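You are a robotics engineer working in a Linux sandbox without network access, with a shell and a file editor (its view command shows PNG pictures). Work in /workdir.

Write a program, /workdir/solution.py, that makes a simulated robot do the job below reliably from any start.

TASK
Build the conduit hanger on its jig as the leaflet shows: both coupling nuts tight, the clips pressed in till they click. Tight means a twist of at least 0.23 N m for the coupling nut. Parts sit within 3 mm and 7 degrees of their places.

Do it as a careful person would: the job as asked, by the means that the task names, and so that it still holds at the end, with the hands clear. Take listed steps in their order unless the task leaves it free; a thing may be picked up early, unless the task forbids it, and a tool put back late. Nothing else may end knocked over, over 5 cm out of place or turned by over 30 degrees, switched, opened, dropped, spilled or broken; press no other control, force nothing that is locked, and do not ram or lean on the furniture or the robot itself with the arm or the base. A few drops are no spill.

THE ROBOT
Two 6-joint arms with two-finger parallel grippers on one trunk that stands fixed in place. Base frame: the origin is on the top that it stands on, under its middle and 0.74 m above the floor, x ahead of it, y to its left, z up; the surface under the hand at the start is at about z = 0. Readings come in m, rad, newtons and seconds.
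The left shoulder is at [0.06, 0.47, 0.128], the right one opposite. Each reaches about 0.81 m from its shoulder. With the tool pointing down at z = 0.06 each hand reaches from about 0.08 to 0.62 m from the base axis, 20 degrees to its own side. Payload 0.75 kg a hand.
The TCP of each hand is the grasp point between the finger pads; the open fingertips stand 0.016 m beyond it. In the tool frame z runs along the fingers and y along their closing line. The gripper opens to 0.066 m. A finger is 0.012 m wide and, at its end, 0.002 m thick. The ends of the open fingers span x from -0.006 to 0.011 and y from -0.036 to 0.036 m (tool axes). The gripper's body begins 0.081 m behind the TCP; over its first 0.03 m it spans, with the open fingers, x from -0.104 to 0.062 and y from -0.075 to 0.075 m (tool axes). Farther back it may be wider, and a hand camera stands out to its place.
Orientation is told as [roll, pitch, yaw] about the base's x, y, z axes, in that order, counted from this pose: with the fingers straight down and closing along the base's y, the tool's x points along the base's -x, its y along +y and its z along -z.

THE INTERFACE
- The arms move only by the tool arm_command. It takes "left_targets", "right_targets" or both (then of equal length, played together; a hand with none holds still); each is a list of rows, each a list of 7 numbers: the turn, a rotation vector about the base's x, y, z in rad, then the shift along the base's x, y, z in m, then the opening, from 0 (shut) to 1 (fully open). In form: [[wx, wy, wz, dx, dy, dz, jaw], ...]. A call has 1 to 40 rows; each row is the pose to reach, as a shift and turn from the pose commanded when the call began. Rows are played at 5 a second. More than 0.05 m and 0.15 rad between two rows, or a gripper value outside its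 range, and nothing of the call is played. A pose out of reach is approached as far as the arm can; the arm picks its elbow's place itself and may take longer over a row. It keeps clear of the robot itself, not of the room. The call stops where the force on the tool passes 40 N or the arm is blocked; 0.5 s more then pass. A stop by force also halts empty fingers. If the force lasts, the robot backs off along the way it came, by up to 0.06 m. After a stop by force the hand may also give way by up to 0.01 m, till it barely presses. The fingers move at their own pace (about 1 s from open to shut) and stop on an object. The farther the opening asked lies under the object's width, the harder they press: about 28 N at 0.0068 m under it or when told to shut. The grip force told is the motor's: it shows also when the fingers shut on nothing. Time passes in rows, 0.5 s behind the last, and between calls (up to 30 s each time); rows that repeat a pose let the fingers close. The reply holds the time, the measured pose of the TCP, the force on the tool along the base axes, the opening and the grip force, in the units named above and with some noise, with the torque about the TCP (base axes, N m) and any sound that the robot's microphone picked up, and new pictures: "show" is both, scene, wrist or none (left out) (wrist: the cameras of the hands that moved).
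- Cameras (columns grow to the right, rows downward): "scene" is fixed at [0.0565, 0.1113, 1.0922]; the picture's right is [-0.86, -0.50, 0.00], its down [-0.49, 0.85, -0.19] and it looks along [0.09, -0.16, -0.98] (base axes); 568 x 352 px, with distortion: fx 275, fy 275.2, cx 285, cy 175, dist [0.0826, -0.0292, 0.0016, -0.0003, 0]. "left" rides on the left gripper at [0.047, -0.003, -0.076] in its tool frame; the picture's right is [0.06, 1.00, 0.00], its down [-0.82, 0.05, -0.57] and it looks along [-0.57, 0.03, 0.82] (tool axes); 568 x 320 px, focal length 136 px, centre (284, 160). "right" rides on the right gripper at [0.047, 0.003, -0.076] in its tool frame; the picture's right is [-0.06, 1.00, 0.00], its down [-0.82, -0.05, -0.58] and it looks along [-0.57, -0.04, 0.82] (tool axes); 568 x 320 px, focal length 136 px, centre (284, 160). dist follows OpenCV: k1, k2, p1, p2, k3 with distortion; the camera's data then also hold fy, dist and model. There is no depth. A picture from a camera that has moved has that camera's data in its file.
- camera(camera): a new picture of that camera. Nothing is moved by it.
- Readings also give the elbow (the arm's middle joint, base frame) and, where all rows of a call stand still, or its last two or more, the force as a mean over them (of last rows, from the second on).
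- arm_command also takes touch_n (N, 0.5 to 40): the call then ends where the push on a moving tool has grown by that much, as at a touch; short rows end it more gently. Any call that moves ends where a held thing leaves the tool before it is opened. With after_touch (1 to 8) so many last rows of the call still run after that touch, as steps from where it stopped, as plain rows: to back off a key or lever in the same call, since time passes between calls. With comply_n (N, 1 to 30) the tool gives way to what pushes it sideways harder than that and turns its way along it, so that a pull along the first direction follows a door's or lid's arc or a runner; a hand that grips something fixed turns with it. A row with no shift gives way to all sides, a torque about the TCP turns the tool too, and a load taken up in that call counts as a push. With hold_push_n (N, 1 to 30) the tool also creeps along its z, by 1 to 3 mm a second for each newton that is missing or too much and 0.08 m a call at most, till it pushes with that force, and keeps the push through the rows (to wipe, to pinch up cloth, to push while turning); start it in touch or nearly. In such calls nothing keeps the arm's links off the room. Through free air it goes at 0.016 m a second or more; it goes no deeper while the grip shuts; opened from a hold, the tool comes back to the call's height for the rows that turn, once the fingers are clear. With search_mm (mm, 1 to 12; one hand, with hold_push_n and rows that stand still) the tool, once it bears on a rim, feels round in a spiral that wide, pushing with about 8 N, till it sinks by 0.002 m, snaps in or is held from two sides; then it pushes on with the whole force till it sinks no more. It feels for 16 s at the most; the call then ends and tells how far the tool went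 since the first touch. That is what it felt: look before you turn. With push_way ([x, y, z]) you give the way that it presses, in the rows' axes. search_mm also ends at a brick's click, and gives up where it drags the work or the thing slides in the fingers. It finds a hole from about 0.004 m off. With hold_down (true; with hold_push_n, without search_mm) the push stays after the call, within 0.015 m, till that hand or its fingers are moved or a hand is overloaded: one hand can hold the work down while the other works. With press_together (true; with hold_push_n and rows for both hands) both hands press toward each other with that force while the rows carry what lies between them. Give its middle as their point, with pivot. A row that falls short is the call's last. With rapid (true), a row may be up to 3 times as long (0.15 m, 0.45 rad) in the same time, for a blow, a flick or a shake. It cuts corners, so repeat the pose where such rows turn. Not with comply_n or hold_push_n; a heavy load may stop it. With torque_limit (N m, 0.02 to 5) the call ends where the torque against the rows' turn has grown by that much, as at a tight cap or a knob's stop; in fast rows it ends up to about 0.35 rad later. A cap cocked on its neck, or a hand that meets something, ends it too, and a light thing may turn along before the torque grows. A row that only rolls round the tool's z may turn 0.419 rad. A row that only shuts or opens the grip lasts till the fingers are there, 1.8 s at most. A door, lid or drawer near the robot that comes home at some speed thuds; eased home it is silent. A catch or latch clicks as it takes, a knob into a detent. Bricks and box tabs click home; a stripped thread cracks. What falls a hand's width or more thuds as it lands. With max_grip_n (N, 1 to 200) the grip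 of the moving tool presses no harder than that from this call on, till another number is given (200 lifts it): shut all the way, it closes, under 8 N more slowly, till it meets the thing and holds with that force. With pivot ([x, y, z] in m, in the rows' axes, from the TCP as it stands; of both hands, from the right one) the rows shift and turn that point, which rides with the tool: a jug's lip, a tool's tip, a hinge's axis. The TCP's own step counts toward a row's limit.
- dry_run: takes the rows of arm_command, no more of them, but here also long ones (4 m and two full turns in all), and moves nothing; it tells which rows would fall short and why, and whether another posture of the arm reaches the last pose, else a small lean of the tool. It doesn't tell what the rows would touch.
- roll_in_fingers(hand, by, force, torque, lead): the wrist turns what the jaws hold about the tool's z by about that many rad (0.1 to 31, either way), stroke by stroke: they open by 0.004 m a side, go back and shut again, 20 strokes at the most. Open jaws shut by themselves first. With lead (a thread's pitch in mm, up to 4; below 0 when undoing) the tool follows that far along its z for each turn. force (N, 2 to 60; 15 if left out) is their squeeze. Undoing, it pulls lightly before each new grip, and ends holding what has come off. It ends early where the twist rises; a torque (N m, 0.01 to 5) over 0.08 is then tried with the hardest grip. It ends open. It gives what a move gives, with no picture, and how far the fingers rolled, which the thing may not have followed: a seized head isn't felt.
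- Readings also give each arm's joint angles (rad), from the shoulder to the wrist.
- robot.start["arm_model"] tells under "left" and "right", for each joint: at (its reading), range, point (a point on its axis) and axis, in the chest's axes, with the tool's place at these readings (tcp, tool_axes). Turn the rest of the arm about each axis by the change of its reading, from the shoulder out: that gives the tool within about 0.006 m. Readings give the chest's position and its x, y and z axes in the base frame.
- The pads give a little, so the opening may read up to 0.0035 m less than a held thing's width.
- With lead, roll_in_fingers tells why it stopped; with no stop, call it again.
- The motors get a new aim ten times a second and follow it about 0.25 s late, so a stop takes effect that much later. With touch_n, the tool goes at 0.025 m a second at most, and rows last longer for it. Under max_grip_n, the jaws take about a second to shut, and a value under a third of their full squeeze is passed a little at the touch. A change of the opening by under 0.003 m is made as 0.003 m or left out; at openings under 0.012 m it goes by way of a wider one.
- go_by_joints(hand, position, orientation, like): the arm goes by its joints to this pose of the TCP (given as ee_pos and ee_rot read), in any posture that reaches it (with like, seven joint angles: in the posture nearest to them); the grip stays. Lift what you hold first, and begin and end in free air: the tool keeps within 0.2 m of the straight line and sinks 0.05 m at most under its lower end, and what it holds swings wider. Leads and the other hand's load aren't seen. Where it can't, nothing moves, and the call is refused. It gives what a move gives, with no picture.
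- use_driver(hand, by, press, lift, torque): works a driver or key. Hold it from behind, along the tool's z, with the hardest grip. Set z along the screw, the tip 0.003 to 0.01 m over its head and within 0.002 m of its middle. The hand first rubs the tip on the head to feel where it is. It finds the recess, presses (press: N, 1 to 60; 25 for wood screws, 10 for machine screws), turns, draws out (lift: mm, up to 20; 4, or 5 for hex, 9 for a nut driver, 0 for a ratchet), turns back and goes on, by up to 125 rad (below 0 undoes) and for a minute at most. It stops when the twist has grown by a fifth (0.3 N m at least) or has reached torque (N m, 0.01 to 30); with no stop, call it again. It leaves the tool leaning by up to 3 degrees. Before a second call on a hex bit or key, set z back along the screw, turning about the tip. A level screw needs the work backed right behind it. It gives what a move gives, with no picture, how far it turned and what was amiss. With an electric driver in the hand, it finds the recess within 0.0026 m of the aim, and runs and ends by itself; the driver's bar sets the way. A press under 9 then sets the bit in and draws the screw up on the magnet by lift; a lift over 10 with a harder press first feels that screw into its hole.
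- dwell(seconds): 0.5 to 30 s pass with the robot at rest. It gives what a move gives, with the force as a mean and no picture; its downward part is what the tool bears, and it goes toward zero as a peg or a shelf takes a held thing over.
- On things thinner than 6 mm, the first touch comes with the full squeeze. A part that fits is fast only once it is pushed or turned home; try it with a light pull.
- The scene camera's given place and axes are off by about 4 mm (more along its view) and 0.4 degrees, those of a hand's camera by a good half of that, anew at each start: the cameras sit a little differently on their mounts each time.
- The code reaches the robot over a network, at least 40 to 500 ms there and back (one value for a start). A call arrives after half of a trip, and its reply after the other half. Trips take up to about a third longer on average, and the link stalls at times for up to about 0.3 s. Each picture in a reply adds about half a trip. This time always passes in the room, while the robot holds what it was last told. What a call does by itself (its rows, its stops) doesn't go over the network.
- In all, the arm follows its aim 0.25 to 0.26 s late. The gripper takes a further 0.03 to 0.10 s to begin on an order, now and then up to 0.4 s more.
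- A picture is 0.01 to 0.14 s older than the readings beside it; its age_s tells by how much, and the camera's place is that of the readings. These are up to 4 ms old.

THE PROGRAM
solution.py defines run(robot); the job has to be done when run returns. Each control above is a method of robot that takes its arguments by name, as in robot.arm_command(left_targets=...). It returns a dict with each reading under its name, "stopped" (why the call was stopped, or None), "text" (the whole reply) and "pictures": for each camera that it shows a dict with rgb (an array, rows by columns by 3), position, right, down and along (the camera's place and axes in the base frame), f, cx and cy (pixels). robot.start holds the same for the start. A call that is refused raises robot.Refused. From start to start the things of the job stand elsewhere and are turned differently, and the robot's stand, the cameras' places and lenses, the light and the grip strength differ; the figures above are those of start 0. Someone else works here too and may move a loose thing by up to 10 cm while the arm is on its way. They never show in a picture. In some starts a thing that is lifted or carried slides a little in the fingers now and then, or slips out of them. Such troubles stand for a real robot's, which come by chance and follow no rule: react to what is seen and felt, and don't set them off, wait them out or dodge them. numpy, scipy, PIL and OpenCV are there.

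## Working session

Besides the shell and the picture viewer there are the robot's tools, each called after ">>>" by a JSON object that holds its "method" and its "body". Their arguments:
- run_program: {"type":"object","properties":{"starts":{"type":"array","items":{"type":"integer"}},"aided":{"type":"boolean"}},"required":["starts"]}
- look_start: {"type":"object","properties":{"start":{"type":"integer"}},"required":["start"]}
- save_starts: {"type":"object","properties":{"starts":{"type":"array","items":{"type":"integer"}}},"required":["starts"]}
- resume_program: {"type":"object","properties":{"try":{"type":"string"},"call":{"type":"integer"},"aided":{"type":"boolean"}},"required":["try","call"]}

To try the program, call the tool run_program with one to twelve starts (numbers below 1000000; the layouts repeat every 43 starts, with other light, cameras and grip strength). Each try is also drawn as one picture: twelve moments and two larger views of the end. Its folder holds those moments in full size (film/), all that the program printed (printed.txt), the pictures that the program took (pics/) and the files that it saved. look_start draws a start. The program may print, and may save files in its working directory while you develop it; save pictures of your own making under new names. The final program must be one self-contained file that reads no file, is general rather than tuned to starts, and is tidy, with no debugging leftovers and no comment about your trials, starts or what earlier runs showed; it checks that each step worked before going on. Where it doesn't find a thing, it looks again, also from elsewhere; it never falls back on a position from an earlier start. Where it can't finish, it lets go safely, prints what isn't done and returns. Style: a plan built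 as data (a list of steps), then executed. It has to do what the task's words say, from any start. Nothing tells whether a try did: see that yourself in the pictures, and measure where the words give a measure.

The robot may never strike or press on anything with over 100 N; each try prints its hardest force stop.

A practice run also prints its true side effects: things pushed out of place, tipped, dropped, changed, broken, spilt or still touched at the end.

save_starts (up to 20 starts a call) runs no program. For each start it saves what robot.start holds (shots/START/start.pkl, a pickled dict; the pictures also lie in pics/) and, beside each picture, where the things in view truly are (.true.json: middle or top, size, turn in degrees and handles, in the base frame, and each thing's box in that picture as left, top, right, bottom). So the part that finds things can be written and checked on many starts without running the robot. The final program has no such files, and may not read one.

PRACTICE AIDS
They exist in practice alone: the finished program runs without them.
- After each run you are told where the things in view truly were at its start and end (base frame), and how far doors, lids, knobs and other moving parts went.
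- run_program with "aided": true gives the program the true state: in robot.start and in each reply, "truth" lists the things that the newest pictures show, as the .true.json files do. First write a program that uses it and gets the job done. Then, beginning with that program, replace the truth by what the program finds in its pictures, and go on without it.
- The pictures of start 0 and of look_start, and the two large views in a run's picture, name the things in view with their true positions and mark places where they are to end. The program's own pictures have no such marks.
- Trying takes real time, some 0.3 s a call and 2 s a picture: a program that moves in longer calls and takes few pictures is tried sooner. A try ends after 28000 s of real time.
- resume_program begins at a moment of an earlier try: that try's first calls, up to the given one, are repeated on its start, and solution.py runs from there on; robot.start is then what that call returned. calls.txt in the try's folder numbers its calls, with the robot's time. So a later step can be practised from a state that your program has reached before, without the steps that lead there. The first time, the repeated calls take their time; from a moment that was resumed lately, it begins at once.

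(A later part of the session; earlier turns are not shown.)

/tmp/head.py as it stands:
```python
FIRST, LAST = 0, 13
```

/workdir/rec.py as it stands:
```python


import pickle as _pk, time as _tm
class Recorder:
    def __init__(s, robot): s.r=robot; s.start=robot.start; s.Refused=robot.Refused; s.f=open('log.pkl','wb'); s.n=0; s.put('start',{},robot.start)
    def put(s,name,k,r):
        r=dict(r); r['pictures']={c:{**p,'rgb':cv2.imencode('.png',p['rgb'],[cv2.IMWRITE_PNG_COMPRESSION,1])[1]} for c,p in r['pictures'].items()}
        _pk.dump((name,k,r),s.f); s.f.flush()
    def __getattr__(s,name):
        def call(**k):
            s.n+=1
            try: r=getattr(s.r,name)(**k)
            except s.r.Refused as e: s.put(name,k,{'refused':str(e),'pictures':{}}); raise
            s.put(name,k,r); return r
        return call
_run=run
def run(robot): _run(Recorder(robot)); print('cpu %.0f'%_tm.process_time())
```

```bash
cd /workdir; ls; wc -l src/*.py exp0.py exp.py rec.py; cat mk.sh; tail -60 runs/017_start0/printed.txt
```

```text
arm0.py
armx.py
ba.py
ba0.pkl
bd.pkl
bd2.pkl
body.pkl
cal0.pkl
cal10.pkl
cal3.pkl
cal8.pkl
dev.py
exp.py
exp0.py
jigs.pkl
kin.py
mk.sh
o1.txt
o2.txt
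pics
plan_test.py
rec.py
runs
shots
solution.py
src
start0
t1.py
t10.py
t11.py
t12.py
t13.py
t14.py
t15.py
t16.py
t2.py
t3.py
t4.py
t5.py
t6.py
t7.py
t8.py
t9.py
tools.py
v
vis0.py
  145 src/a_geometry.py
  125 src/b_shapes.py
  263 src/c_vision.py
  174 src/d_arm.py
  114 src/e_grips.py
  244 src/f_bench.py
  109 src/g_looking.py
   79 src/i_handling.py
   27 exp0.py
   65 exp.py
   17 rec.py
 1362 total
# usage: mk.sh FIRST LAST [statefile]
python - "$@" <<'P' > /tmp/head.py
import sys
print('FIRST, LAST = %s, %s' % (sys.argv[1], sys.argv[2]))
if len(sys.argv) > 3:
    import zlib,base64; print('import zlib,base64; STATE = zlib.decompress(base64.b64decode(%r))' % base64.b64encode(zlib.compress(open(sys.argv[3], 'rb').read())))
P
cat src/*.py /tmp/head.py exp0.py exp.py rec.py > solution.py
  held 0.51 16 [-0.0 4.0 0.0 0.0 -0.0 -0.0] seat 0.55 198 [2.0 0.4 -0.6 -0.1] miss [6.3 -2.2 -0.7 0.6 0.2 0.5]
  held 0.41 18 [-0.0 6.9 0.0 0.0 -0.0 -0.1] seat 0.55 201 [0.9 0.4 -0.5 0.0] miss [13 -2.3 -1.6 0.7 0.5 0.5]
  held 0.48 16 [-0.0 -3.2 -0.0 0.1 -0.0 0.1] seat 0.53 174 [0.8 0.5 -0.5 -0.0] miss [-6.7 3.7 -2.6 -0.1 -0.0 -0.6]
 in [-1.6 2.9 5.3 0.1 -0.5 3.7] None f [0.7, -3.3, 7.7] t ["left joints allow a turn about the tool's z of: [5.585, -0.349]"]
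  held 0.62 16 [-0.0 -5.3 0.1 -0.2 0.0 -0.1] seat 0.52 221 [1.8 0.3 -0.6 -0.2] miss [-14 -2.6 -4.1 0.7 -1.5 -10]
  held 0.45 16 [-0.1 -4.0 0.0 0.1 -0.0 0.1] seat 0.54 225 [0.4 0.3 -0.5 -0.2] miss [-4.1 1.1 4.0 -0.3 -1.1 1.1]
  held 0.46 16 [0.0 6.1 0.0 -0.1 0.0 -0.1] seat 0.59 175 [0.5 0.4 -0.7 -0.1] miss [12 -1.8 -4.1 0.3 1.4 -1.7]
  held 0.56 16 [-0.1 -1.1 0.0 0.1 -0.0 0.1] seat 0.53 220 [1.7 0.2 -0.5 -0.2] miss [-2.1 4.1 3.6 -0.0 -0.3 0.1]
 in [-11 -0.5 -1.8 0.1 -0.8 3.7] None f [-0.1, -1.0, 6.3] t ["left joints allow a turn about the tool's z of: [5.585, -0.349]"]
  held 0.47 18 [0.0 -5.1 0.0 -0.3 0.0 -0.2] seat 0.47 220 [1.4 0.0 -0.4 -0.2] miss [-5.4 2.1 2.2 0.4 -1.4 -12]
  held 0.48 18 [-0.0 3.7 0.0 -0.1 -0.0 -0.1] seat 0.56 202 [2.3 0.3 -0.5 -0.1] miss [6.4 0.4 5.1 -0.3 0.6 -0.1]
  held 0.51 18 [-0.0 0.3 -0.0 -0.1 -0.0 -0.0] seat 0.62 152 [0.7 0.3 -0.2 -0.1] miss [0.3 -0.1 -5.7 -0.3 0.5 0.9]
  held 0.39 18 [-0.1 -2.9 0.0 0.1 -0.0 0.1] seat 0.53 217 [1.4 0.4 -0.6 -0.0] miss [-9.5 -4.5 -4.7 0.4 -1.3 0.9]
  held 0.50 18 [-0.0 1.7 -0.0 -0.1 -0.0 -0.1] seat 0.56 194 [2.3 0.2 -0.8 -0.1] miss [5.2 2.6 6.7 -0.6 1.0 -1.3]
 in [-9.5 -0.9 0.2 0.0 -1.5 3.7] None f [0.3, -0.6, 6.3] t ["left joints allow a turn about the tool's z of: [5.585, -0.349]"]
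 left 0.82 [1.3 -0.0 -3.6 0.3 0.5 -0.0]
   truth [280 -75  42] -90.0 0 mine [274 -80 42]
== step 2 call 66 cpu 24
study square washer 0 0.82 0.63 0.64 [-8.4 -4.9 -0.0 0.0 -0.0 -0.0] 14.650026212112389
 take left pitch -0 w 41 0.58 [0.2 0.8 -7.7 -0.3 0.2 -0.2] miss [-0.6 0.2 -1.0] gap 40.3
  held 0.69 151 [1.5 6.0 -6.3 -0.1 -0.0 0.1] seat 0.36 498 [-2.6 -0.6 0.0 0.9] miss [-9.6 1.6 -16 -0.1 0.9 -6.3]
  held 0.67 149 [-0.1 -0.2 -0.6 0.0 0.0 0.0] seat 0.35 512 [-2.3 -0.6 0.2 0.8] miss [3.7 0.7 1.7 -0.1 0.1 -0.4]
 in [1.2 2.8 -1.6 0.3 -0.4 0.3] None f [0.6, 0.3, 1.2] t ["left joints allow a turn about the tool's z of: [2.269, -3.665]"]
 home [1.5 2.9 -0.5 0.1 -0.2 -0.8] None f [1.1, -0.3, 1.4] t ["left joints allow a turn about the tool's z of: [2.269, -3.665]"]
 left 0.61 [0.7 -0.1 -5.9 0.1 0.0 -0.4]
   truth [279 175  27] 180.0 0 mine [277 171 28]
== step 3 call 78 cpu 26
study square washer 0 0.83 0.69 0.69 [9.1 3.6 0.3 -0.0 0.0 0.0] 14.653234153247961
 take left pitch 15 w 41 0.70 [-0.3 0.5 -4.8 0.0 -0.4 -0.3] miss [0.1 -1.4 -0.4] gap 40.3
  held 0.74 148 [1.5 -1.2 3.9 -0.1 -0.0 -0.5] seat 0.43 434 [5.2 0.1 0.2 1.1] miss [-0.4 1.4 8.3 -0.0 -0.5 -5.3]
  held 0.75 150 [0.2 0.1 0.5 -0.0 -0.0 0.0] seat 0.46 419 [4.4 -0.2 0.1 1.6] miss [-6.2 1.3 0.4 -0.3 0.0 2.6]
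 in [5.2 -1.5 -0.3 0.2 1.5 -1.4] None f [4.0, -8.5, -0.3] t ["left joints allow a turn about the tool's z of: [2.443, -3.491]"]
 home [3.8 2.5 -3.1 -0.1 0.4 -1.3] None f [0.2, -2.3, 1.1] t ["left joints allow a turn about the tool's z of: [2.443, -3.491]"]
 left 0.56 [1.5 -0.3 -1.9 -0.3 0.7 -0.7]
   truth [279 -75  27] -180.0 0 mine [274 -80 29]
== step 4 call 90 cpu 28
study strut 0 0.70 0.66 0.67 [1.1 5.3 0.0 -0.1 0.0 -0.0] -0.3022893658414963
 take left pitch -30 w 41 0.83 [-5.4 0.6 1.2 0.0 -0.0 0.5] miss [-0.4 -0.7 0.7] gap 40.9
Traceback (most recent call last):
  File "solution.py", line 1363, in run
    def run(robot): _run(Recorder(robot)); print('cpu %.0f'%_tm.process_time())
                    ~~~~^^^^^^^^^^^^^^^^^
  File "solution.py", line 1342, in run
    if tr.final: fit_in(h, tr, x * MM, entry * MM); part.fitted = True
                 ~~~~~~^^^^^^^^^^^^^^^^^^^^^^^^^^^
  File "solution.py", line 1316, in fit_in
    seat = h.align(tr, base, members, entry); T = seat @ inverse(a.grasp)
  File "solution.py", line 1242, in align
    self.travel(arm, shift(z=rise) @ transfer.target @ inverse(arm.grasp), show='wrist')
    ~~~~~~~~~~~^^^^^^^^^^^^^^^^^^^^^^^^^^^^^^^^^^^^^^^^^^^^^^^^^^^^^^^^^^^^^^^^^^^^^^^^^
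  File "solution.py", line 1131, in travel
    self.move(arm, route(arm, Relief(self.bench, arm.held), goal), **options)
                   ~~~~~^^^^^^^^^^^^^^^^^^^^^^^^^^^^^^^^^^^^^^^^^
  File "solution.py", line 978, in route
    raise Trouble('no free way for the %s arm' % arm.side)
<run_path>.Trouble: no free way for the left arm
```

```bash
cd /workdir; cat src/a_geometry.py src/b_shapes.py
```

```text
"""Builds the conduit hanger on its jig with two arms, guided by the hand cameras."""
import heapq
import itertools

import cv2
import numpy as np
from scipy import ndimage
from scipy.optimize import least_squares
from scipy.spatial import cKDTree
from scipy.spatial.transform import Rotation

MM = 1e-3
DEG = np.pi / 180
UP = np.array([0.0, 0.0, 1.0])


class Trouble(Exception):
    """A step did not work out; the caller may look again and retry."""


# ---------------------------------------------------------------- rigid motions

def rot_x(a):
    c, s = np.cos(a), np.sin(a)
    return np.array([[1, 0, 0], [0, c, -s], [0, s, c]])


def rot_y(a):
    c, s = np.cos(a), np.sin(a)
    return np.array([[c, 0, s], [0, 1, 0], [-s, 0, c]])


def rot_z(a):
    c, s = np.cos(a), np.sin(a)
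    return np.array([[c, -s, 0], [s, c, 0], [0, 0, 1]])


def frame(turn=None, place=(0, 0, 0)):
    T = np.eye(4)
    if turn is not None:
        T[:3, :3] = turn
    T[:3, 3] = place
    return T


def shift(x=0.0, y=0.0, z=0.0):
    return frame(None, (x, y, z))


def inverse(T):
    return frame(T[:3, :3].T, -T[:3, :3].T @ T[:3, 3])


def carry(T, points):
    return np.asarray(points) @ T[:3, :3].T + T[:3, 3]


def nudged(T, step):
    """T turned about its own origin by step[:3] and shifted by step[3:], both in the outer axes."""
    return frame(Rotation.from_rotvec(step[:3]).as_matrix() @ T[:3, :3], T[:3, 3] + step[3:])


def step_to(A, B):
    """The step that nudges B onto A."""
    return np.r_[Rotation.from_matrix(A[:3, :3] @ B[:3, :3].T).as_rotvec(), A[:3, 3] - B[:3, 3]]


def wrapped(angle, period=2 * np.pi):
    return (angle + period / 2) % period - period / 2


def length(v):
    return float(np.linalg.norm(v))


FINGERS_DOWN = np.diag([-1.0, 1.0, -1.0])


def tool_pose(place, yaw=0.0, pitch=0.0, roll=0.0):
    return frame(rot_z(yaw) @ rot_y(pitch) @ rot_x(roll) @ FINGERS_DOWN, place)


# ---------------------------------------------------------------- kinematics

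SIDE = {'left': 1, 'right': -1}
UPPER_ARM, FOREARM, HAND = np.array([0.0596, 0.0, 0.3]), 0.3, 0.1998


def shoulder(side):
    return np.array([0.06, 0.47 * SIDE[side], 0.128])


def chain(q, side):
    """The tool's pose, and a point on and the direction of each joint's axis."""
    base = rot_z(q[0])
    upper = base @ rot_y(q[1])
    fore = upper @ rot_y(q[2])
    rolled = fore @ rot_z(q[3])
    bent = rolled @ rot_y(q[4])
    start = shoulder(side)
    elbow = start + upper @ UPPER_ARM
    wrist = elbow + fore[:, 2] * FOREARM
    points = np.array([start, start, elbow, wrist, wrist, wrist])
    axes = np.array([UP, base[:, 1], base[:, 1], fore[:, 2], rolled[:, 1], bent[:, 2]])
    return frame(bent @ rot_z(q[5]), wrist + bent[:, 2] * HAND), points, axes


def forward(q, side):
    return chain(q, side)[0]


def jacobian(q, side, point=None):
    T, points, axes = chain(q, side)
    return np.vstack([axes.T, np.cross(axes, (T[:3, 3] if point is None else point) - points).T])


def joints_for(T, side):
    """Joint angles for a pose or a stack of poses, elbow up; NaN where the arm is too short."""
    turn = T[..., :3, :3]
    wrist = T[..., :3, 3] - turn[..., 2] * HAND - shoulder(side)
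    out, span = np.hypot(wrist[..., 0], wrist[..., 1]), length(UPPER_ARM)
    crook = np.arctan2(UPPER_ARM[0], UPPER_ARM[2])
    with np.errstate(invalid='ignore'):
        bend = np.arccos((out ** 2 + wrist[..., 2] ** 2 - span ** 2 - FOREARM ** 2) / (2 * span * FOREARM))
    q0 = np.arctan2(wrist[..., 1], wrist[..., 0])
    q1 = np.arctan2(out, wrist[..., 2]) - np.arctan2(FOREARM * np.sin(bend), span + FOREARM * np.cos(bend)) - crook
    q2 = bend + crook
    c, s, ce, se = (v[..., None] for v in (np.cos(q0), np.sin(q0), np.cos(q1 + q2), np.sin(q1 + q2)))
    ahead = c * turn[..., 0, :] + s * turn[..., 1, :]
    x, y = ce * ahead - se * turn[..., 2, :], c * turn[..., 1, :] - s * turn[..., 0, :]
    z = se * ahead + ce * turn[..., 2, :]
    return np.stack([q0, q1, q2, np.arctan2(y[..., 2], x[..., 2]), np.arccos(np.clip(z[..., 2], -1, 1)),
                     np.arctan2(z[..., 1], -z[..., 0])], -1)


def gravity_torques(q, side):
    """Roughly what the arm's own weight asks of each joint, in N m."""
    T, points, axes = chain(q, side)
    masses = [(1, 1.0, (points[0] + points[2]) / 2), (2, 1.0, (points[2] + points[3]) / 2),
              (5, 0.9, points[3] + 0.07 * T[:3, 2] - 0.015 * T[:3, 0])]
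    torques = np.zeros(6)
    for last, mass, centre in masses:
        arm = centre - points
        torques[:last + 1] += (9.8 * mass * (arm[:, 0] * axes[:, 1] - arm[:, 1] * axes[:, 0]))[:last + 1]
    return torques


# ---------------------------------------------------------------- shapes (outlines in mm)

def rectangle(width, depth, x=0.0, y=0.0):
    return np.array([[-width, -depth], [width, -depth], [width, depth], [-width, depth]]) / 2 + [x, y]


def arc(radius, angles, x=0.0, y=0.0):
    return np.c_[radius * np.cos(angles) + x, radius * np.sin(angles) + y]


def circle(diameter, x=0.0):
    return arc(diameter / 2, np.arange(16) * np.pi / 8, x)


def hexagon(across_flats):
    return arc(across_flats / np.sqrt(3), (np.arange(6) + 0.5) * np.pi / 3)


SIDEWAYS = frame(rot_x(np.pi / 2))


class Prism:
    """An outline with holes, drawn out along the z of its own axes."""

    def __init__(self, outline, low, high, holes=(), axes=np.eye(4)):
        loops = [np.asarray(outline) * MM] + [np.asarray(hole)[::-1] * MM for hole in holes]
        self.corners = np.vstack(loops)
        self.sides = np.vstack([np.roll(loop, -1, 0) - loop for loop in loops])
        self.sides_before = np.vstack([loop - np.roll(loop, 1, 0) for loop in loops])
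        self.low, self.high, self.axes, self.back = low * MM, high * MM, axes, inverse(axes)
        self.rings = [carry(axes, np.c_[loops[0], np.full(len(loops[0]), z)]) for z in (self.low, self.high)]

    def edges(self):
        """Each edge as its start, its run and the normals of its two faces."""
        for corner, side, before in zip(self.corners, self.sides, self.sides_before):
            out, out_before = (np.r_[s[1], -s[0], 0] / length(s) for s in (side, before))
            for start, *ways in ((np.r_[corner, self.high], np.r_[side, 0], UP, out),
                                 (np.r_[corner, self.low], np.r_[side, 0], -UP, out),
                                 (np.r_[corner, self.low], UP * (self.high - self.low), out_before, out)):
                yield carry(self.axes, start), *(self.axes[:3, :3] @ way for way in ways)

    def contains(self, points):
        p = carry(self.back, points)
        with np.errstate(all='ignore'):
            share = (p[:, 1:2] - self.corners[:, 1]) / self.sides[:, 1]
            crossed = (share >= 0) & (share < 1) & (self.corners[:, 0] + share * self.sides[:, 0] > p[:, :1])
        return (crossed.sum(1) % 2 == 1) & (p[:, 2] > self.low) & (p[:, 2] < self.high)

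    def hit(self, origin, rays):
        """How many ray lengths lie between the origin and the prism; infinite for a miss."""
        o, d = carry(self.back, origin), rays @ self.back[:3, :3].T
        e, w = self.sides, self.corners - o[:2]
        with np.errstate(all='ignore'):
            det = d[:, :1] * e[:, 1] - d[:, 1:2] * e[:, 0]
            t = (w[:, 0] * e[:, 1] - w[:, 1] * e[:, 0]) / det
            share = (w[:, 0] * d[:, 1:2] - w[:, 1] * d[:, :1]) / det
            crossed, z = (share >= 0) & (share < 1), o[2] + t * d[:, 2:]
            first = np.where(crossed & (t > 0) & (z >= self.low) & (z <= self.high), t, np.inf).min(1)
            for level in (self.low, self.high):
                cap = (level - o[2]) / d[:, 2]
                inside = (crossed & (t > cap[:, None])).sum(1) % 2 == 1
                first = np.where(inside & (cap > 0) & (cap < first), cap, first)
        return first


class Solid:
    """A union of prisms in one colour class, with points about 1 mm apart along its true edges."""

    def __init__(self, ink, *prisms):
        self.ink, self.prisms = ink, prisms
        rows = []
        for start, run, n1, n2 in itertools.chain(*(prism.edges() for prism in prisms)):
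            count = max(1, round(length(run) / MM))
            rows += [(start + run * (k + 0.5) / count, run / count, n1, n2) for k in range(count)]
        points, runs, n1, n2 = np.array(rows).transpose(1, 0, 2)
        across = np.cross(runs, n1) / np.linalg.norm(runs, axis=1, keepdims=True)
        filled = sum(self.contains(points + 0.1 * MM * (np.cos(a) * n1 + np.sin(a) * across)) * 1
                     for a in (np.arange(8) + 0.5) * np.pi / 4)
        blunt = (n1 * n2).sum(1) > 0.8
        real = np.where(blunt, filled < 6, (filled != 4) & (filled != 8))
        self.points, self.runs, self.n1, self.n2 = points[real], runs[real], n1[real], n2[real]
        self.sharp, self.rank = ~blunt[real], np.arange(real.sum()) * 0.6180340 % 1
        self.corners = np.vstack([ring for prism in prisms for ring in prism.rings])
        self.centre = (self.corners.min(0) + self.corners.max(0)) / 2
        self.radius = np.linalg.norm(self.corners - self.centre, axis=1).max()

    def contains(self, points):
        return np.any([prism.contains(points) for prism in self.prisms], 0)

    def hit(self, origin, rays):
        to_centre = self.centre - origin
        along = rays @ to_centre / np.linalg.norm(rays, axis=1)
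        near = np.nonzero(to_centre @ to_centre - along ** 2 < self.radius ** 2)[0]
        first = np.full(len(rays), np.inf)
        if len(near):
            first[near] = np.min([prism.hit(origin, rays[near]) for prism in self.prisms], 0)
        return first


def clip_solid(ink, inner, outer, middle, sweep=120):
    angles = np.radians(np.linspace(-90 - sweep, -90 + sweep, 11))
    ring = np.vstack([arc(outer, angles, 0, middle), arc(inner, angles[::-1], 0, middle)])
    foot = np.array([[-10.5, 0], [10.5, 0], [12.5, 2], [12.5, 9], [-12.5, 9], [-12.5, 2]])
    return Solid(ink, Prism(ring, -11, 11, axes=SIDEWAYS), Prism(rectangle(30, 22), 9, 13),
                 Prism(foot, -6, 6, axes=SIDEWAYS))


BOARD_TOP, TRAY_FLOOR, TRAY_RIM, HALF_SPAN = 18 * MM, 24.4 * MM, 27.9 * MM, 125 * MM
POCKET = Solid('dark', Prism(rectangle(51, 51), 18, 27.9, [rectangle(45, 45)]),
               Prism(rectangle(45, 45), 18, 24.4, [hexagon(18)]))
BOARD = Solid(None, Prism(rectangle(320, 80), 0, 18))
SOLIDS = {
    'bolt': Solid('metal', Prism(hexagon(17), 0, 6.4), Prism(circle(10), 6.4, 48)),
    'square washer': Solid('yellow', Prism(rectangle(41, 41), 0, 6, [circle(11.4)])),
    'strut': Solid('metal', Prism(rectangle(300, 41), 19, 21, [circle(11.5, x) for x in (-125, 125)]
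                                  + [rectangle(26.9, 13.7, x) for x in (-75, -25, 25, 75)]),
                   *[Prism(rectangle(300, 2, 0, y), 0, 19) for y in (-19.5, 19.5)]),
    'saddle washer': Solid('green', Prism(rectangle(40, 52), 10.6, 16, [circle(11.4)]),
                           *[Prism(rectangle(40, 4.5, 0, y), 0, 10.6) for y in (-23.75, 23.75)]),
    'coupling nut': Solid('metal', Prism(hexagon(17), 0, 30, [circle(10)])),
    'small clip': clip_solid('blue', 11.5, 15.5, 28),
    'large clip': clip_solid('orange', 15, 19, 31.5),
}
```

```bash
cd /workdir; cat src/c_vision.py
```

```text
# ---------------------------------------------------------------- pictures

FINGER_OUTLINE = np.array([[0, -1, 18], [10, -1, 16], [10, -3, 16], [20, -28, -37], [27, -8, -45], [27, -60, -45],
                           [29, -200, -52], [0, -200, -70], [-13, -5, -71], [-22, -6, -57]]) * MM


def soft(x):
    return 1 / (1 + np.exp(-np.clip(x, -20, 20)))


INKS = {
    'green': lambda red, blue, light: soft((-red - 0.33) / 0.06) * soft((0.4 - blue) / 0.08),
    'blue': lambda red, blue, light: soft((blue - 0.55) / 0.08) * soft((-red - 0.2) / 0.08),
    'orange': lambda red, blue, light: soft((red - 0.32 + 0.05 * np.minimum(light, 0)) / 0.05),
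    'yellow': lambda red, blue, light: (soft((-blue - 0.42 + 0.55 * np.minimum(light, 0.3)) / 0.07)
                                        * soft((0.24 - red) / 0.04)),
    'dark': lambda red, blue, light: (np.maximum(soft((-light - 0.4) / 0.08) * soft((blue - red - 0.1) / 0.05),
                                                 soft((-light - 1.4) / 0.15))
                                      * soft((red + 0.38) / 0.05) * soft((0.4 - red) / 0.05)),
    'metal': lambda red, blue, light: (soft((blue - red - 0.17) / 0.04) * soft((red + 0.36) / 0.05)
                                       * soft((0.5 - blue) / 0.05) * soft((light + 1) / 0.15)),
}


class Picture:
    """A hand camera's picture, with the camera's pose and a mask of what the fingers leave in view."""

    def __init__(self, shot, tool, mount, gap):
        self.rgb, self.focal, self.middle = shot['rgb'], shot['f'], np.array([shot['cx'], shot['cy']]) - 0.5
        self.size = np.array(self.rgb.shape[1::-1])
        self.pose = tool @ mount
        fingers = np.zeros(self.rgb.shape[:2], np.uint8)
        for way in (1, -1):
            corners = self.pixels(carry(inverse(mount), (FINGER_OUTLINE - [0, gap / 2, 0]) * [1, way, 1]))
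            for patch in ([0, 1, 2, 3, 4, 9], [4, 5, 6, 7, 8, 9]):
                cv2.fillConvexPoly(fingers, cv2.convexHull(corners[patch].round().astype(np.int32)), 1)
        self.free = cv2.dilate(fingers, cv2.getStructuringElement(cv2.MORPH_ELLIPSE, (7, 7))) == 0
        colours = self.rgb[:170:2, ::2][self.free[:170:2, ::2]] + 8.0
        warmth = np.log(colours[:, 0] / colours[:, 2])
        wooden = (colours[:, 1] > 88) & (warmth > 0.15) & (warmth < 0.65)
        self.wood = np.median(colours[wooden] if wooden.any() else colours, 0).astype(np.float32)
        self.inks = {}

    def pixels(self, points):
        return points[..., :2] / np.maximum(points[..., 2:], 1e-3) * self.focal + self.middle

    def project(self, world_points):
        return self.pixels(carry(inverse(self.pose), world_points))

    def rays(self, pixels):
        return np.c_[(pixels - self.middle) / self.focal, np.ones(len(pixels))]

    def on_level(self, pixels, height):
        """Where these pixels' rays meet a level plane; far away where they do not."""
        rays = self.rays(np.reshape(pixels, (-1, 2))) @ self.pose[:3, :3].T
        return self.pose[:3, 3] + rays * ((height - self.pose[2, 3]) / np.minimum(rays[:, 2], -1e-3))[:, None]

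    def shows(self, pixels, border=3):
        inside = ((pixels > border) & (pixels < self.size - 1 - border)).all(1)
        column, row = np.clip(pixels.round(), 0, self.size - 1).astype(int).T
        return inside & self.free[row, column]

    def tints(self):
        """Redness, blueness and lightness as log ratios to the table's wood."""
        logs = np.log((cv2.GaussianBlur(self.rgb.astype(np.float32), (0, 0), 0.6) + 8) / self.wood)
        return logs[..., 0] - logs[..., 1], logs[..., 2] - logs[..., 1], logs[..., 1]

    def ink(self, name):
        if name not in self.inks:
            self.inks[name] = (INKS[name](*self.tints()) * 255).astype(np.uint8)
        return self.inks[name]


def sampled(image, pixels):
    return cv2.remap(image, pixels.astype(np.float32), None, cv2.INTER_CUBIC,
                     borderMode=cv2.BORDER_REPLICATE).astype(np.float32)


def first_hits(items, rays):
    """Distances along camera rays to solids posed in the camera's axes."""
    first = np.full(len(rays), np.inf)
    for solid, pose in items:
        back = inverse(pose)
        first = np.minimum(first, solid.hit(back[:3, 3], rays @ back[:3, :3].T))
    return first


def visible_edges(picture, item, scene, spacing=2.0):
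    """Edge points of one solid in the camera's axes, their normals in the picture, and the side that it fills."""
    solid, pose = item
    to_eye = inverse(pose)[:3, 3] - solid.points
    faces1, faces2 = (to_eye * solid.n1).sum(1) > 0, (to_eye * solid.n2).sum(1) > 0
    chosen = np.nonzero((faces1 != faces2) | (faces1 & solid.sharp))[0]
    points = carry(pose, solid.points[chosen])
    pixels = picture.pixels(points)
    runs = picture.pixels(points + solid.runs[chosen] @ pose[:3, :3].T) - pixels
    span = np.linalg.norm(runs, axis=1)
    keep = (points[:, 2] > 0.02) & (solid.rank[chosen] < span / spacing) & picture.shows(pixels)
    points, pixels, normals = points[keep], pixels[keep], runs[keep, ::-1] * [1, -1] / span[keep, None]
    keep = first_hits(scene, points) > 1 - 0.5 * MM / np.linalg.norm(points, axis=1)
    points, pixels, normals = points[keep], pixels[keep], normals[keep]
    filled = []
    for way in (-0.8, 0.8):
        rays = picture.rays(pixels + way * normals)
        own = first_hits([item], rays)
        filled.append(np.isfinite(own) * 1.0)
    return points, normals, filled[0] - filled[1]


class Evidence:
    """For each visible edge point of some solids: how it moves with their pose, and the picture across it."""

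    STEP = 0.5

    def __init__(self, pictures, members, pose, others, spread):
        found = []
        for picture in pictures:
            back = inverse(picture.pose)
            items = [(solid, back @ pose @ offset) for solid, offset in members]
            scene = items + [(solid, back @ place) for solid, place in others]
            edges = [visible_edges(picture, item, scene) for item in items]
            points, normals, sides = (np.concatenate(column) for column in zip(*edges))
            if len(points) > 3:
                pull = np.c_[normals, -(normals * points[:, :2]).sum(1) / points[:, 2]] * picture.focal / points[:, 2:]
                pull = pull @ picture.pose[:3, :3].T
                slopes = np.c_[np.cross(carry(picture.pose, points) - pose[:3, 3], pull), pull]
                inks = np.concatenate([[solid.ink] * len(edge[0]) for (solid, _), edge in zip(members, edges)])
                found.append((picture, picture.pixels(points), normals, sides, inks, slopes))
        self.count = sum(len(entry[1]) for entry in found)
        if self.count:
            self.slopes = np.vstack([entry[5] for entry in found])
            self.outer = np.concatenate([entry[3] for entry in found]) != 0
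            self.doubt = np.sqrt(np.percentile(((self.slopes @ spread) * self.slopes).sum(1), 90))
            self.reach = np.clip(np.ceil(2.5 * self.doubt), 2, 14)
            self.offsets = np.arange(-self.reach, self.reach + 0.1, self.STEP)
            columns = zip(*(self.profiles(*entry[:5]) for entry in found))
            self.contrast, self.strength, self.weight = (np.concatenate(column) for column in columns)

    def profiles(self, picture, pixels, normals, sides, inks):
        offsets = np.arange(-self.reach - 1.5, self.reach + 1.6, self.STEP)
        lines = pixels[:, None] + normals[:, None] * offsets[:, None]
        along = (normals[:, ::-1] * [1, -1])[:, None]
        colours = sum(sampled(picture.rgb, lines + k * along) for k in (-1, 0, 1)) / 3
        contrast = np.linalg.norm(colours[:, 4:-2] - colours[:, 2:-4], axis=2)
        strength = contrast ** 2 / (contrast ** 2 + 18 ** 2)
        for name in set(inks):
            rows = (inks == name) & (sides != 0)
            if rows.any():
                ink = sampled(picture.ink(name), lines[rows]) / 255
                fall = (ink[:, :-6] - ink[:, 6:]) * sides[rows, None]
                strength[rows] *= np.clip(0.6 + fall, 0.3, 1) if name == 'metal' else np.clip(0.15 + fall, 0.05, 1)
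        strength *= picture.shows(lines[:, 3:-3].reshape(-1, 2), 0).reshape(strength.shape)
        distance, index = cKDTree(pixels).query(pixels, 8, distance_upper_bound=3.2)
        index = index.clip(0, len(pixels) - 1)
        apart = abs(((pixels[index] - pixels[:, None]) * normals[:, None]).sum(2))
        parallel = abs((normals[index] * normals[:, None]).sum(2)) > 0.9
        crowded = (np.isfinite(distance) & parallel & (apart > 0.5) & (apart < 2.2)).any(1)
        return contrast, strength, np.where(sides != 0, np.where(crowded, 0.5, 1.0), np.where(crowded, 0.05, 0.4))

    def search(self, home, spread, rng):
        """The step that lays most edge points on edges of the picture, by narrowing random trials."""
        stiffness, mean, cover = np.linalg.inv(spread), home, spread * 1.5
        rows = rng.permutation(self.count)[:300]
        for blur in (self.doubt / 2.5, self.doubt / 4, self.doubt / 8, 0.3, 0.2):
            gain = ndimage.gaussian_filter1d(self.strength[rows], max(blur, 0.2) / self.STEP, axis=1, mode='constant')
            gain = np.pad(gain * (self.weight[rows, None] * (1 + blur) * self.count / len(rows)), ((0, 0), (1, 1)))
            steps = mean + rng.normal(size=(700, 6)) @ np.linalg.cholesky(cover).T
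            cells = ((steps @ self.slopes[rows].T + self.reach) / self.STEP + 1.5).astype(int).clip(0, gain.shape[1] - 1)
            merit = gain[np.arange(len(rows)), cells].sum(1) - (((steps - home) @ stiffness) * (steps - home)).sum(1)
            best = steps[np.argsort(-merit)[:25]]
            mean, cover = best[:8].mean(0), np.cov(best.T) + 0.15 * cover
        return mean

    def settle(self, home, spread):
        """Least squares onto the nearest edges: the step, its information and the share of edges that agree."""
        c, rows = self.contrast, np.arange(self.count)
        peak = np.pad((c[:, 1:-1] >= c[:, :-2]) & (c[:, 1:-1] > c[:, 2:]), ((0, 0), (1, 1)))
        k = (self.strength * peak * np.exp(-0.5 * (self.offsets / 1.1) ** 2)).argmax(1).clip(1, c.shape[1] - 2)
        before, top, after = c[rows, k - 1], c[rows, k], c[rows, k + 1]
        seen = self.offsets[k] + self.STEP * np.clip((before - after) / np.minimum(2 * (before - 2 * top + after), -1e-6),
                                                     -0.5, 0.5)
        trust, stiffness, step = self.strength[rows, k] * peak[rows, k], np.linalg.inv(spread), np.zeros(6)
        for width in (1.0, 0.6, 0.45, 0.45):
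            agree = trust / (1 + ((seen - self.slopes @ step) / width) ** 2)
            weights = agree * self.weight / 0.7 ** 2
            information = self.slopes.T @ (self.slopes * weights[:, None])
            step = np.linalg.solve(information + stiffness, self.slopes.T @ (weights * seen) + stiffness @ home)
        return step, information, (agree * self.weight).sum() / self.weight.sum()


class Fit:
    """The pose of a rigid group of solids that best matches the pictures, near a guess with a given spread."""

    def __init__(self, pictures, members, guess, spread, others=()):
        self.pose, self.information, self.support, self.count = guess, np.zeros((6, 6)), 0.0, 0
        rng, window = np.random.default_rng(0), spread
        for stage in range(4):
            evidence = Evidence(pictures, members, self.pose, others, window)
            if evidence.count < 8:
                self.support = 0.0
                break
            home = step_to(guess, self.pose)
            if stage < 2 and evidence.doubt > 0.7:
                step = evidence.search(home if stage == 0 else np.zeros(6), window, rng)
                window = window * min(0.5, max(0.25, 0.6 / evidence.doubt)) ** 2
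            else:
                step, self.information, self.support = evidence.settle(home, spread)
                self.count, window = evidence.count, window * 1e-2
            self.pose = nudged(self.pose, step)
        self.spread = np.linalg.inv(self.information + np.linalg.inv(spread))


def spread_of(tilt, turn, slide, rise):
    """A covariance from doubts in degrees and millimetres."""
    return np.diag(np.r_[np.array([tilt, tilt, turn]) * DEG, np.array([slide, slide, rise]) * MM] ** 2)


def spread_about(spread, axes, pivot, point):
    """A covariance given in some axes and about a pivot, as one in the base's axes about another point."""
    lever = np.kron(np.eye(2), axes)
    lever[3:, :3] = np.cross(axes.T, point - pivot).T
    return lever @ spread @ lever.T


class Patch:
    """A square of a level plane as several pictures show it in one ink, to try silhouettes against."""

    def __init__(self, pictures, ink, centre, half, cell=MM):
        self.centre, self.cell, self.half = np.asarray(centre), cell, round(half / cell)
        steps = np.arange(-self.half, self.half + 1) * cell
        places = (self.centre + np.dstack([*np.meshgrid(steps, steps), np.zeros((len(steps),) * 2)])).reshape(-1, 3)
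        self.views = []
        for picture in pictures:
            pixels = picture.project(places)
            shown = picture.shows(pixels).reshape(len(steps), -1).astype(np.float32)
            if shown.mean() > 0.1:
                inked = sampled(picture.ink(ink), pixels.reshape(*shown.shape, 2)) / 255
                self.views.append((picture.pose[:3, 3], inked * shown, shown))

    def silhouette(self, eye, items, half):
        mask = np.zeros((2 * half + 1,) * 2, np.uint8)
        for solid, pose in items:
            for prism in solid.prisms:
                rays = carry(pose, np.array(prism.rings)) - eye
                hits = eye + rays * (self.centre[2] - eye[2]) / np.minimum(rays[..., 2:], -1e-3)
                low, high = (((hits - self.centre)[..., :2] / self.cell + half) * 8).round().astype(np.int32)
                for face in [low, high, *np.stack([low, high, np.roll(high, 1, 0), np.roll(low, 1, 0)], 1)]:
                    cv2.fillPoly(mask, [face], 1, shift=3)
        return mask

    def match(self, members, pose, reach):
        """The level shift of solids that best covers the ink and leaves a band around them bare: (merit, pose)."""
        half, sums = self.half - round(reach / self.cell), np.zeros((4, 1, 1))
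        for eye, inked, shown in self.views:
            inside = self.silhouette(eye, [(solid, pose @ offset) for solid, offset in members], half)
            band = cv2.dilate(inside, np.ones((2 * max(2, round(4 * MM / self.cell)) + 1,) * 2, np.uint8)) - inside
            sums = sums + [cv2.matchTemplate(image, mask.astype(np.float32), cv2.TM_CCORR)
                           for mask in (inside, band) for image in (inked, shown)]
        merit = sums[0] / (sums[1] + 0.3 * sums[1].max() + 1) * 1.3 - sums[2] / (sums[3] + 1)
        row, column = np.array(np.unravel_index(merit.argmax(), merit.shape)) - (len(merit) - 1) / 2
        return merit.max(), shift(column * self.cell, row * self.cell) @ pose
```

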